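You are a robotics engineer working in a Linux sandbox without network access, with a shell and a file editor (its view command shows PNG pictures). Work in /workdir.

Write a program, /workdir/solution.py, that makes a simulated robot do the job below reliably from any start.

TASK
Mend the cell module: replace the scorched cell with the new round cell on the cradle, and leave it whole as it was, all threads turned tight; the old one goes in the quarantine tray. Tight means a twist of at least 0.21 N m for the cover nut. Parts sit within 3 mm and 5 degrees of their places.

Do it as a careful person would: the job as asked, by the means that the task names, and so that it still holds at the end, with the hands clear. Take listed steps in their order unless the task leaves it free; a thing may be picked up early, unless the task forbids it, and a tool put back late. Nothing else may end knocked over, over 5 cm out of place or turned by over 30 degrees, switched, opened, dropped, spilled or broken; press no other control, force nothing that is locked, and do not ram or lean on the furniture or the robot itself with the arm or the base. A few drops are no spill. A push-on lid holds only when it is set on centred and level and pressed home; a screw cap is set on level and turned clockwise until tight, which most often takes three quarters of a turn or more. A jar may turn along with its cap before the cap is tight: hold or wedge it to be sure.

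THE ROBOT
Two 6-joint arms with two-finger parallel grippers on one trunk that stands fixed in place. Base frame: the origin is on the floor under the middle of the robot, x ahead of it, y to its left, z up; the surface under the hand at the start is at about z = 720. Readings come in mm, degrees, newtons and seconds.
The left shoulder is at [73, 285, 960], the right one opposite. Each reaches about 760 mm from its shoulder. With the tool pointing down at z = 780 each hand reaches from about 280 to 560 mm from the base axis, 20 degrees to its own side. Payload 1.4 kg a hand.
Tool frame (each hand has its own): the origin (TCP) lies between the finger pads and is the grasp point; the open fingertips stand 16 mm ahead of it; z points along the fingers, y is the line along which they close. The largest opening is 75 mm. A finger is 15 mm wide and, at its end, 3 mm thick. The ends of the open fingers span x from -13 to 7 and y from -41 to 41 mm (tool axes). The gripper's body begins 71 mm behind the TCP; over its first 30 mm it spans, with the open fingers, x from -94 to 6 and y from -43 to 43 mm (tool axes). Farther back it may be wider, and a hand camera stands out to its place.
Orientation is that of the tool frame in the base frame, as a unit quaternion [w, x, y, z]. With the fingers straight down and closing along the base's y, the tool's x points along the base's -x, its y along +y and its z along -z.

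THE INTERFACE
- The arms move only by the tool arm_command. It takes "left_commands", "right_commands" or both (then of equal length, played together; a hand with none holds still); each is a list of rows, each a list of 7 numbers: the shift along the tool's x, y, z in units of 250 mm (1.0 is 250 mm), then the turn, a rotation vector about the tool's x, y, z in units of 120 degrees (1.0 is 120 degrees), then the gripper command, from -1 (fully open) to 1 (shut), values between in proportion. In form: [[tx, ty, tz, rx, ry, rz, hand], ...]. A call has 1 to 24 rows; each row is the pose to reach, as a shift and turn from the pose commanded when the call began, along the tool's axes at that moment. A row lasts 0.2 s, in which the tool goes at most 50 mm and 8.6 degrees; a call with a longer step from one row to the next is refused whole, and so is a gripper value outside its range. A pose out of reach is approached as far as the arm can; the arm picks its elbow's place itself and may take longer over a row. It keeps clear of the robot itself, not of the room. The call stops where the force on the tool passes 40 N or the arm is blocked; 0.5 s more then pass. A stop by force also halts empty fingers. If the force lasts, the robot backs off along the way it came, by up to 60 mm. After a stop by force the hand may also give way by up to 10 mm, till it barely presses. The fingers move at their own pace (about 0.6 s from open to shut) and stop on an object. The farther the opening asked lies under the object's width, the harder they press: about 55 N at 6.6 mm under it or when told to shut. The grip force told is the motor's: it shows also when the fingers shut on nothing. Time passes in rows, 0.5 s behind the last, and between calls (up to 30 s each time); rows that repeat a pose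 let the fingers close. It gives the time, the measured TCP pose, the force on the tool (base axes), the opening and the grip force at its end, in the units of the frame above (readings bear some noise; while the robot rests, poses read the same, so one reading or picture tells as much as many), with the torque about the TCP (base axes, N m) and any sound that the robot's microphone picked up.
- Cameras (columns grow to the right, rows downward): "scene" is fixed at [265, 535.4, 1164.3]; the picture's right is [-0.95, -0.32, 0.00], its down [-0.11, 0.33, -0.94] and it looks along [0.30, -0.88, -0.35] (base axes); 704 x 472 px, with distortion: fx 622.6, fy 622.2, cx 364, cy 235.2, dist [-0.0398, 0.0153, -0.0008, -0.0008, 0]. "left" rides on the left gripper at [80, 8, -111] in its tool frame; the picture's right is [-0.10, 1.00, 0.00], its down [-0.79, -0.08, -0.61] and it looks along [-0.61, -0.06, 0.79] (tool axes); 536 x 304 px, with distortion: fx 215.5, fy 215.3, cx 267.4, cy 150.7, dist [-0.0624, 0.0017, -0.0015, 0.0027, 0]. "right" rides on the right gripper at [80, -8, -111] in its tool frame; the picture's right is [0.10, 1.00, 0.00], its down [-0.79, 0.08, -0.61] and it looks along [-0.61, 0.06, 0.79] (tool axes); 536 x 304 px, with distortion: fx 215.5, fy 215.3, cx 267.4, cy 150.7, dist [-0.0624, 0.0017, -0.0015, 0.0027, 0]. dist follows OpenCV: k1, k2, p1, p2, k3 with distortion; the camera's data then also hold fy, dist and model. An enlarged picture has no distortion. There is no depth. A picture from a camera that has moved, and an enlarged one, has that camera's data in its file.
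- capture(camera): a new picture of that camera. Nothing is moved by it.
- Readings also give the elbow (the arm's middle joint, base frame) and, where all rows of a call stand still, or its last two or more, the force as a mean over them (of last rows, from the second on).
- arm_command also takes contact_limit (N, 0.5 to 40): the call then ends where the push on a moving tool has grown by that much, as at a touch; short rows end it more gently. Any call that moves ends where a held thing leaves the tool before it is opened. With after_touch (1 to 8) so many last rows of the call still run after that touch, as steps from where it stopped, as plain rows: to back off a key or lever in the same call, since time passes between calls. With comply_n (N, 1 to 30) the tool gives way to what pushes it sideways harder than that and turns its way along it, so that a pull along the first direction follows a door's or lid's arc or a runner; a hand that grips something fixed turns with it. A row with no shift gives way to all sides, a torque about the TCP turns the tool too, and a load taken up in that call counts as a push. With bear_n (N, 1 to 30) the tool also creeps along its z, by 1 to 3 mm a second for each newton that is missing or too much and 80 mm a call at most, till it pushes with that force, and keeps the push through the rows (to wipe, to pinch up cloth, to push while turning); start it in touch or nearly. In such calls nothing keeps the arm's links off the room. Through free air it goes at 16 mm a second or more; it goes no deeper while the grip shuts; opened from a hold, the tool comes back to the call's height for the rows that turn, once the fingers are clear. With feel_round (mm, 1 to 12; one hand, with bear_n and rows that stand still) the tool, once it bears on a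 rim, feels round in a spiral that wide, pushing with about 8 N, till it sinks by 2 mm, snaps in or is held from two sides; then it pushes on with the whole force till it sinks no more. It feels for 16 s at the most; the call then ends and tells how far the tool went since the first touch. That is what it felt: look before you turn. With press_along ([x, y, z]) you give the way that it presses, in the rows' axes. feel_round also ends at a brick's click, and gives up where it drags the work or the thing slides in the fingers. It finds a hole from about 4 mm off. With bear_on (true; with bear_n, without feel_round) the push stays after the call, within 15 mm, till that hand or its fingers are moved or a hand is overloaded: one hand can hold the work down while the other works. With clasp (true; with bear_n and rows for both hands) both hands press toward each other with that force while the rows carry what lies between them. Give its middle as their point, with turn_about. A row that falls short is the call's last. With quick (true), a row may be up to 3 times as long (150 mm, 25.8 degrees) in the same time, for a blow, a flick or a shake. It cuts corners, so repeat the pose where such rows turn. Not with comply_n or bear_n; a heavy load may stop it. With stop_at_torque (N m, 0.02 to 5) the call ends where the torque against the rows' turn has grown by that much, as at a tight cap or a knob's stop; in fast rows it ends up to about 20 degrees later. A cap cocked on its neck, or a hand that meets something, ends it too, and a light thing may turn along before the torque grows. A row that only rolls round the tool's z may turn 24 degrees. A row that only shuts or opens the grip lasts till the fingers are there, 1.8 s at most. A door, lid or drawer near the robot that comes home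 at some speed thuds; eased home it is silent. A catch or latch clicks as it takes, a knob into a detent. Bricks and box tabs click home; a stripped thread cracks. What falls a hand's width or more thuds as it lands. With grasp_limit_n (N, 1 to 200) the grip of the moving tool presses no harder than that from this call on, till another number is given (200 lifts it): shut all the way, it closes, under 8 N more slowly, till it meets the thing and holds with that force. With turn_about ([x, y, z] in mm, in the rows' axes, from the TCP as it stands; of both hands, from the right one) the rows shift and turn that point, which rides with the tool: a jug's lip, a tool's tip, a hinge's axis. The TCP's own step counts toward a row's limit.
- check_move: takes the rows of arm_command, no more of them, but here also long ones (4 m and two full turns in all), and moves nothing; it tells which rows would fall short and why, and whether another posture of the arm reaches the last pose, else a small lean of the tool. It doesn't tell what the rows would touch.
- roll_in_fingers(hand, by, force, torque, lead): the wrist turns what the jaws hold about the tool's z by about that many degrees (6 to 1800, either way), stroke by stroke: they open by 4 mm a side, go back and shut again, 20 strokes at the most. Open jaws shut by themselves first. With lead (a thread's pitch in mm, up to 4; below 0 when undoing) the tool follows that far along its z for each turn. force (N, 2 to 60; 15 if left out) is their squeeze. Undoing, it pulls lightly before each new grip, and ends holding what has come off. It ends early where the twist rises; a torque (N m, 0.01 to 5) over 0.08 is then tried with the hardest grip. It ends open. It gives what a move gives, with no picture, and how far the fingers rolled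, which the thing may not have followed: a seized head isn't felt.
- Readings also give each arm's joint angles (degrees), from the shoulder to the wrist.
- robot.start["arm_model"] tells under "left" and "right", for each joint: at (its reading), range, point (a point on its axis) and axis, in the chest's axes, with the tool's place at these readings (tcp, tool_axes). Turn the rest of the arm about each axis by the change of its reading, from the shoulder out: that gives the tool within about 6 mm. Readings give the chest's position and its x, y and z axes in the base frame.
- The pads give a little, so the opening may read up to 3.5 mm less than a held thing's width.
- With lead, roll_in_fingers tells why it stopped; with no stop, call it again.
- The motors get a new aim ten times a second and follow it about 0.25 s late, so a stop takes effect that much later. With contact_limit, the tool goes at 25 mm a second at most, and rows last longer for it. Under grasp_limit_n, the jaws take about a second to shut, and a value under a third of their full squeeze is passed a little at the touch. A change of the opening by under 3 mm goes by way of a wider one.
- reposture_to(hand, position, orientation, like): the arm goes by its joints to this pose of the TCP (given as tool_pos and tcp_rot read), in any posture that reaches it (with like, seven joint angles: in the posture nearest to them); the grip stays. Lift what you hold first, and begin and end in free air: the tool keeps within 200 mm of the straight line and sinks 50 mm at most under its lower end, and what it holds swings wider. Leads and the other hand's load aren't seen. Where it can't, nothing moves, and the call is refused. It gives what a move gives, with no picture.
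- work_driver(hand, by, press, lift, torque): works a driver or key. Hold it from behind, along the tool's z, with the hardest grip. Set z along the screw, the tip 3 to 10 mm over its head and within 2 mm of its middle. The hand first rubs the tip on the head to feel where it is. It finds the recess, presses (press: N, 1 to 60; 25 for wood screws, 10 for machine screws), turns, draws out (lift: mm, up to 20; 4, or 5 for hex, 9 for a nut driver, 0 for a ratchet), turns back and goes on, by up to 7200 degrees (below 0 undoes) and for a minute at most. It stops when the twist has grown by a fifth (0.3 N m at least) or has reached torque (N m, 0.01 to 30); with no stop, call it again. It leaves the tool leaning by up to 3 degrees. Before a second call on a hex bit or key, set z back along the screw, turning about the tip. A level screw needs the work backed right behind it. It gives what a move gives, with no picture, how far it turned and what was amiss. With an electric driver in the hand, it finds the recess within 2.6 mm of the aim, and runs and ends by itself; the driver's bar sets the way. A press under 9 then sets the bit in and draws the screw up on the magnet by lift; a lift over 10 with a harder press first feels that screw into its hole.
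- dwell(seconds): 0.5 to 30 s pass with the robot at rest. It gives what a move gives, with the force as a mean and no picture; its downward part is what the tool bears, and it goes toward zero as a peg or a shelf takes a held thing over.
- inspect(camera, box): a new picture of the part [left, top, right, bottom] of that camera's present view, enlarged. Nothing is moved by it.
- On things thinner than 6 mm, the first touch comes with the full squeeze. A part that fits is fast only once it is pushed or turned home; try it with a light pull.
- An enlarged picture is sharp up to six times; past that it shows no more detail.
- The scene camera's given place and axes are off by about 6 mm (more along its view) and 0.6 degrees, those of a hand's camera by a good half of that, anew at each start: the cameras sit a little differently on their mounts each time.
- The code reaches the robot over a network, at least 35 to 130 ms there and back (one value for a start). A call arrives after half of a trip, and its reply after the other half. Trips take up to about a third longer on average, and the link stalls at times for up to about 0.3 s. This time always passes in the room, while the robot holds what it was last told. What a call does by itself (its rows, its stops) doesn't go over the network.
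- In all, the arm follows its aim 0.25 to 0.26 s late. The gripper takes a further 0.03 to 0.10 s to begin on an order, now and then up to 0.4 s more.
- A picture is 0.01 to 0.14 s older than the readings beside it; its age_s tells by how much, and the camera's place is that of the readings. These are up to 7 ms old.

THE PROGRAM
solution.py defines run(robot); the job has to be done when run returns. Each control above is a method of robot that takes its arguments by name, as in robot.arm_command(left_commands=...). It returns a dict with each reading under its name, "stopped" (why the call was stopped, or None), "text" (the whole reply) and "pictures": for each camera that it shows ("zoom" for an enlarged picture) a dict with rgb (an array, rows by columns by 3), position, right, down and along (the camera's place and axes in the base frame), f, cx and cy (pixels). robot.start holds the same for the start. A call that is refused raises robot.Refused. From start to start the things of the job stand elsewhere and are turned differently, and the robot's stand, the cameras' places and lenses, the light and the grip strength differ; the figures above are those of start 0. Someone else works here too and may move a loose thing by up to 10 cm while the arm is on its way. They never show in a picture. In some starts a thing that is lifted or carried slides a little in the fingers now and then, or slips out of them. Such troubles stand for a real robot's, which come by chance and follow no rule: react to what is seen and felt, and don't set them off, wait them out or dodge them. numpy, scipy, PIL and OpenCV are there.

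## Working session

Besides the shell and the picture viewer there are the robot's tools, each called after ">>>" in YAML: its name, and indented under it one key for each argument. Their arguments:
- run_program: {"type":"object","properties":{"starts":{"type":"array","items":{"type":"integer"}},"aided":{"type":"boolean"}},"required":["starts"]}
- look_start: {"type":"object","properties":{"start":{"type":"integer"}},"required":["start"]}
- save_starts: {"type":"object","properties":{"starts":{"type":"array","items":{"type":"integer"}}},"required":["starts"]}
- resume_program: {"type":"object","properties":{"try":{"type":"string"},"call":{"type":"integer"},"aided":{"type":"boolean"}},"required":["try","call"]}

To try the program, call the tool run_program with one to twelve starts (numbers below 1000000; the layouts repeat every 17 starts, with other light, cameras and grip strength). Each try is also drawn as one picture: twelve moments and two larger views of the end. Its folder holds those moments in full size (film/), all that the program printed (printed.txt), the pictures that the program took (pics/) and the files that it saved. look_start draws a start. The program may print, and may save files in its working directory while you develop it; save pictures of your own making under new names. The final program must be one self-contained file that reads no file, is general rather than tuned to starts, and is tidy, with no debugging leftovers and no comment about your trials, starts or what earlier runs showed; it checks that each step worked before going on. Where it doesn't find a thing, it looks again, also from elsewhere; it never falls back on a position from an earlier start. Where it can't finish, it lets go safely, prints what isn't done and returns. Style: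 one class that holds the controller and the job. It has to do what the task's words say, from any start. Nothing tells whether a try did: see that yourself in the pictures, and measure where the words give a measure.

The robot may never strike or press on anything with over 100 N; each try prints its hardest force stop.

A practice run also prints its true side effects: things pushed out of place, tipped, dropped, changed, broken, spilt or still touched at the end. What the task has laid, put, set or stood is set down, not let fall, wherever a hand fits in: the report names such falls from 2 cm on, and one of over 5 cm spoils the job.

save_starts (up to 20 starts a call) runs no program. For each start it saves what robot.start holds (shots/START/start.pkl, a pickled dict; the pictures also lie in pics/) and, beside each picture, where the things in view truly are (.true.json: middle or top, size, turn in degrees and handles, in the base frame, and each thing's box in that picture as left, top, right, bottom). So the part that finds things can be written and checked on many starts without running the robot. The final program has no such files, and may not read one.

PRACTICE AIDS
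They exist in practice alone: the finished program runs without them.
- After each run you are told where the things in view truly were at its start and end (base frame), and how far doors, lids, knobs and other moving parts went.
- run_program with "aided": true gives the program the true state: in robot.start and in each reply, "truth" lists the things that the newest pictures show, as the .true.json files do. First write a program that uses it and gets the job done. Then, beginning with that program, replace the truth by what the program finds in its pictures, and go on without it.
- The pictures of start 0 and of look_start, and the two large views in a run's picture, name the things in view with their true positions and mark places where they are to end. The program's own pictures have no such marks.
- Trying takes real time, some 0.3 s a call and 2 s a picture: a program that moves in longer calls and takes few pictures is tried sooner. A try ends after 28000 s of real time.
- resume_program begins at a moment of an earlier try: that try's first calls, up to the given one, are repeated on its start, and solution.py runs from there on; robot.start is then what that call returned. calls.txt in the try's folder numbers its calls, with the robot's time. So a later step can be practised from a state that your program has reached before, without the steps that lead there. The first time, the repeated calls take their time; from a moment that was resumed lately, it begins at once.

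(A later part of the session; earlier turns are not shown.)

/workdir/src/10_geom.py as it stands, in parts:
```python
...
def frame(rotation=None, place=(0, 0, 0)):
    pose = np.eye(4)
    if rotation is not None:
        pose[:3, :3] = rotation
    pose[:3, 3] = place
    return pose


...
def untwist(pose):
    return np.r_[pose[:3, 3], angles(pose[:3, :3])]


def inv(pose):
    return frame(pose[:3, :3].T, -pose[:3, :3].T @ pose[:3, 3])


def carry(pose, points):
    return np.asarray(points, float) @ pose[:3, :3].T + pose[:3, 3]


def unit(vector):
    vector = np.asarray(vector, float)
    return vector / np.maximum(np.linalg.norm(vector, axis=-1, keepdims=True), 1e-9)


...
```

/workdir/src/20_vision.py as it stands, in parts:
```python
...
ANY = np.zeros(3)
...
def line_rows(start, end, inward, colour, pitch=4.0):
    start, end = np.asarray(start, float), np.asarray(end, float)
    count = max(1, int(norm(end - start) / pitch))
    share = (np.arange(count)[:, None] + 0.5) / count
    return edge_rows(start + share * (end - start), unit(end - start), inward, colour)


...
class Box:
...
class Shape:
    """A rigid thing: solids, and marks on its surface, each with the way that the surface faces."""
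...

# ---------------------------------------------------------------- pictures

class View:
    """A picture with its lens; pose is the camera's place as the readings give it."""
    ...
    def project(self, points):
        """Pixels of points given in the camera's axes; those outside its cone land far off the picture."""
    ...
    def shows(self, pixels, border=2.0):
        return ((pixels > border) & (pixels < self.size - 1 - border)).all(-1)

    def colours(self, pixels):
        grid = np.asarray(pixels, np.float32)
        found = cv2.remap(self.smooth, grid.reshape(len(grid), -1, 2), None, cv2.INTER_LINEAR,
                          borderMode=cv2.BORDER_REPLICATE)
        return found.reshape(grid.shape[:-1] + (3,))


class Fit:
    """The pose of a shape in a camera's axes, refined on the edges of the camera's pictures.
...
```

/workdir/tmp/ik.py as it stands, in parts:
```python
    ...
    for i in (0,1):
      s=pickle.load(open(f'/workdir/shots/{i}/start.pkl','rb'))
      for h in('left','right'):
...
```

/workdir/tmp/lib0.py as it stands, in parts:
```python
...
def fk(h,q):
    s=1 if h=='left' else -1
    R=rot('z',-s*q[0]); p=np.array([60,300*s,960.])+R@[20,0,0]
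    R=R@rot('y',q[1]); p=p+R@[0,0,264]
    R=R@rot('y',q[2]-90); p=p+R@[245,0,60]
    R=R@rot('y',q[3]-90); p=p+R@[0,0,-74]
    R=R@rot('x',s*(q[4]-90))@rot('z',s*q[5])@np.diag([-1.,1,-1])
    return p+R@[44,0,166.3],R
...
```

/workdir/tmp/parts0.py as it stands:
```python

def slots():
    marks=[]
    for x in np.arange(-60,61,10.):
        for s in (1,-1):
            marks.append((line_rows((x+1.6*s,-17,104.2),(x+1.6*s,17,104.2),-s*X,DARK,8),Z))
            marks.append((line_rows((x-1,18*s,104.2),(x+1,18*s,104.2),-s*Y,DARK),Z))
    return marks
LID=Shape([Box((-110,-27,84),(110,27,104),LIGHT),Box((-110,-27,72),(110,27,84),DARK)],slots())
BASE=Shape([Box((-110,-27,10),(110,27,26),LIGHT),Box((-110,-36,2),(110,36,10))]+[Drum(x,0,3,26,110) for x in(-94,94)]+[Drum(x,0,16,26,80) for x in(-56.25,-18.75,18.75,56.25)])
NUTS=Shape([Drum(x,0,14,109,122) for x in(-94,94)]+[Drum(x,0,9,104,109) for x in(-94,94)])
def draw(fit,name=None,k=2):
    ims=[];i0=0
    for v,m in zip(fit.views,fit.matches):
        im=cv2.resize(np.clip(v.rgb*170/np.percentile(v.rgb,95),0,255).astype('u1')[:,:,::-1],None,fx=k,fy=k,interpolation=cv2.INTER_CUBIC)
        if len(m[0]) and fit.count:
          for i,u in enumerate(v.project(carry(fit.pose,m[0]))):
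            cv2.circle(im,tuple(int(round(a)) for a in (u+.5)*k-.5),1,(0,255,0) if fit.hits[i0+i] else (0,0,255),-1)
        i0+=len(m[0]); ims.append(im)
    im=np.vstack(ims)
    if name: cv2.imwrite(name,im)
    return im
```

```bash
cd /workdir; cat > tmp/c.py <<'E'
for f in ['src/10_geom.py','src/20_vision.py','tmp/lib0.py','tmp/parts0.py']: exec(open(f).read())
import glob
np.set_printoptions(precision=2,suppress=True,linewidth=170)
def tool(r,h): return frame(fk(h,np.delete(r[h+'_joint angles'],2))[1],r[h+'_tool_pos'])
def fingers(gap):
    marks=[]
    for s in(1,-1):
        def L(a,b,inw): marks.append((line_rows(np.array(a)*(1,s,1)+Y*s*gap/2,np.array(b)*(1,s,1)+Y*s*gap/2,np.array(inw)*(1,s,1),ANY,1.0),unit([1,0,-1])))
        L((2.4,3.5,16),(2.4,7.67,-6.8),(0,-1,0)); L((2.3,8.75,-10.2),(2.3,17.5,-30.3),(0,-1,0))
        L((0.5,.2,18.6),(-8,.2,18.7),(0,1,0)); L((-11.46,.22,16.2),(-20.9,.22,6.2),(0,1,0)); L((2.5,.8,18),(2.5,2.4,18),(0,0,-1))
    return Shape([Box((0,0,-500),(1,1,-499))],marks)
E=[];ims=[]
for f in sorted(glob.glob('runs/009*/tips.pkl')):
  for h,r,p in pickle.load(open(f,'rb')):
    v=View(p); M=inv(tool(r,h))@v.pose
    fit=Fit([v],fingers(r[h+'_finger_gap']),inv(M),[4,4,4,.2,.2,.2],pivot=M[:3,3],reach=(6,5,4,2.5,1.5,1,.6,.4))
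    e=untwist(M@fit.pose); print(h,e,fit.support,M[:3,3]); E.append(e); ims.append(draw(fit,k=1))
print(np.mean(E,0),np.std(E,0))
cv2.imwrite('tmp/m.png',np.vstack([np.hstack(ims[i:i+2]) for i in(0,2)]))
E
python3 tmp/c.py
```

```text
left [ 4.56  1.61 -6.07  0.   -0.    0.05] 0.9696969696969697 [  79.95    8.36 -110.9 ]
right [ 5.8   0.92 -2.63 -0.18  0.08  0.14] 0.9848484848484849 [  80.41   -7.02 -111.01]
left [ 2.13 -1.53 -1.62  0.04  0.02 -0.01] 0.9621212121212122 [  80.45    7.55 -110.91]
right [ 2.1  -2.1  -3.26  0.42  0.06 -0.23] 0.9924242424242424 [  80.51   -8.15 -110.94]
left [ 2.39  3.1  -4.54 -0.2   0.01  0.1 ] 0.9924242424242424 [  80.13    7.82 -110.76]
right [ 4.85  1.3  -1.9  -0.12  0.27  0.07] 0.9924242424242424 [  80.19   -8.   -110.61]
left [ 3.19  1.67 -3.73 -0.2   0.11  0.13] 1.0 [  80.44    7.86 -111.11]
right [ 3.02 -2.07 -5.61  0.12  0.   -0.06] 0.9772727272727273 [  80.29   -8.53 -111.1 ]
left [ 1.93  2.04  3.69 -0.35 -0.    0.22] 1.0 [  80.47    8.07 -110.92]
right [-1.74  2.42 -1.34 -0.04  0.03 -0.01] 0.9848484848484849 [  80.67   -7.45 -111.12]
left [-1.79  0.63  1.45 -0.12 -0.15  0.02] 0.9772727272727273 [  80.29    7.47 -110.84]
right [ 5.03 -0.59 -2.76  0.06  0.1  -0.04] 0.9924242424242424 [  80.71   -8.02 -111.01]
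[ 2.62  0.62 -2.36 -0.05  0.04  0.03] [2.32 1.7  2.66 0.19 0.1  0.11]
```

View /workdir/tmp/m.png

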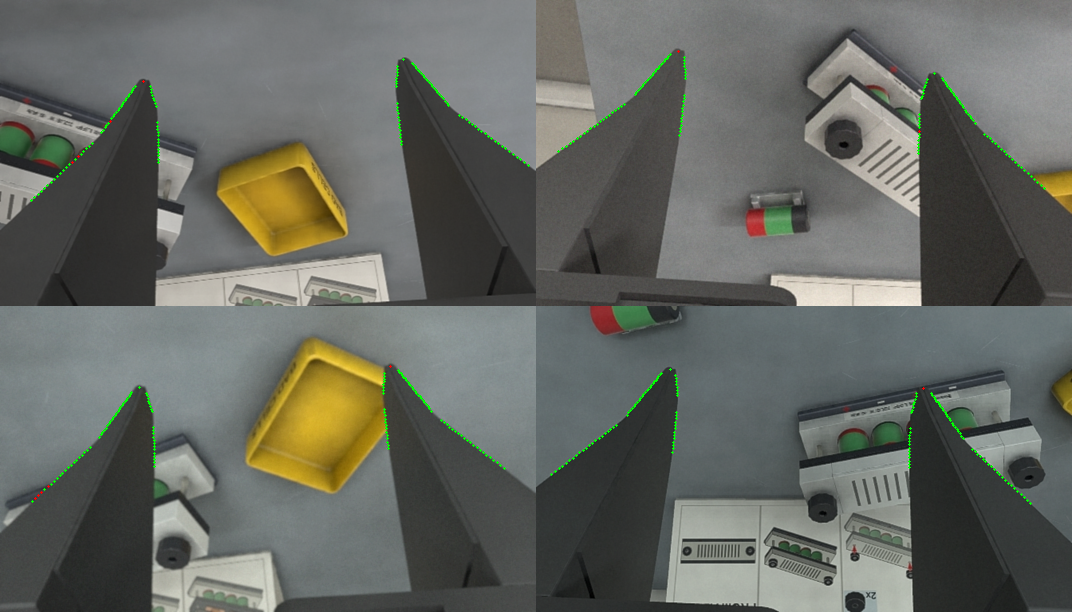

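```bash
cd /workdir
cat > tmp/c.py <<'E'
for f in ['src/10_geom.py','src/20_vision.py','tmp/lib0.py','tmp/parts0.py']: exec(open(f).read())
ims=[]
for i,z in ((1,720),(3,720),(12,720),(14,720),(8,720),(15,720),(7,720),(1,893)):
    s=pickle.load(open(f'shots/{i}/start.pkl','rb')); v=View(s['pictures']['scene'])
    y,x=np.meshgrid(np.arange(700,-700,-2.),np.arange(900,-100,-2.)); px=v.project(carry(inv(v.pose),np.stack([x,y,0*x+z],-1)))
    o=(np.clip(v.colours(px)*1.3,0,255)*v.shows(px)[...,None]).astype('u1')[:,:,::-1].copy()
    for a in range(0,900,100): cv2.line(o,(0,(900-a)//2),(700,(900-a)//2),(0,0,255)); cv2.putText(o,str(a),(2,(900-a)//2),0,.4,(0,255,255))
    for a in range(-600,700,200): cv2.line(o,((700-a)//2,0),((700-a)//2,500),(0,0,255)); cv2.putText(o,str(a),((700-a)//2,12),0,.4,(0,255,255))
    cv2.putText(o,f'{i} z{z}',(300,40),0,1,(0,255,0)); ims.append(cv2.resize(o,None,fx=.7,fy=.7,interpolation=cv2.INTER_AREA))
ims.append(ims[0]*0)
cv2.imwrite('tmp/m.png',np.vstack([np.hstack(ims[i:i+3]) for i in(0,3,6)]))
E
python3 tmp/c.py
```

```text
(no output)
```

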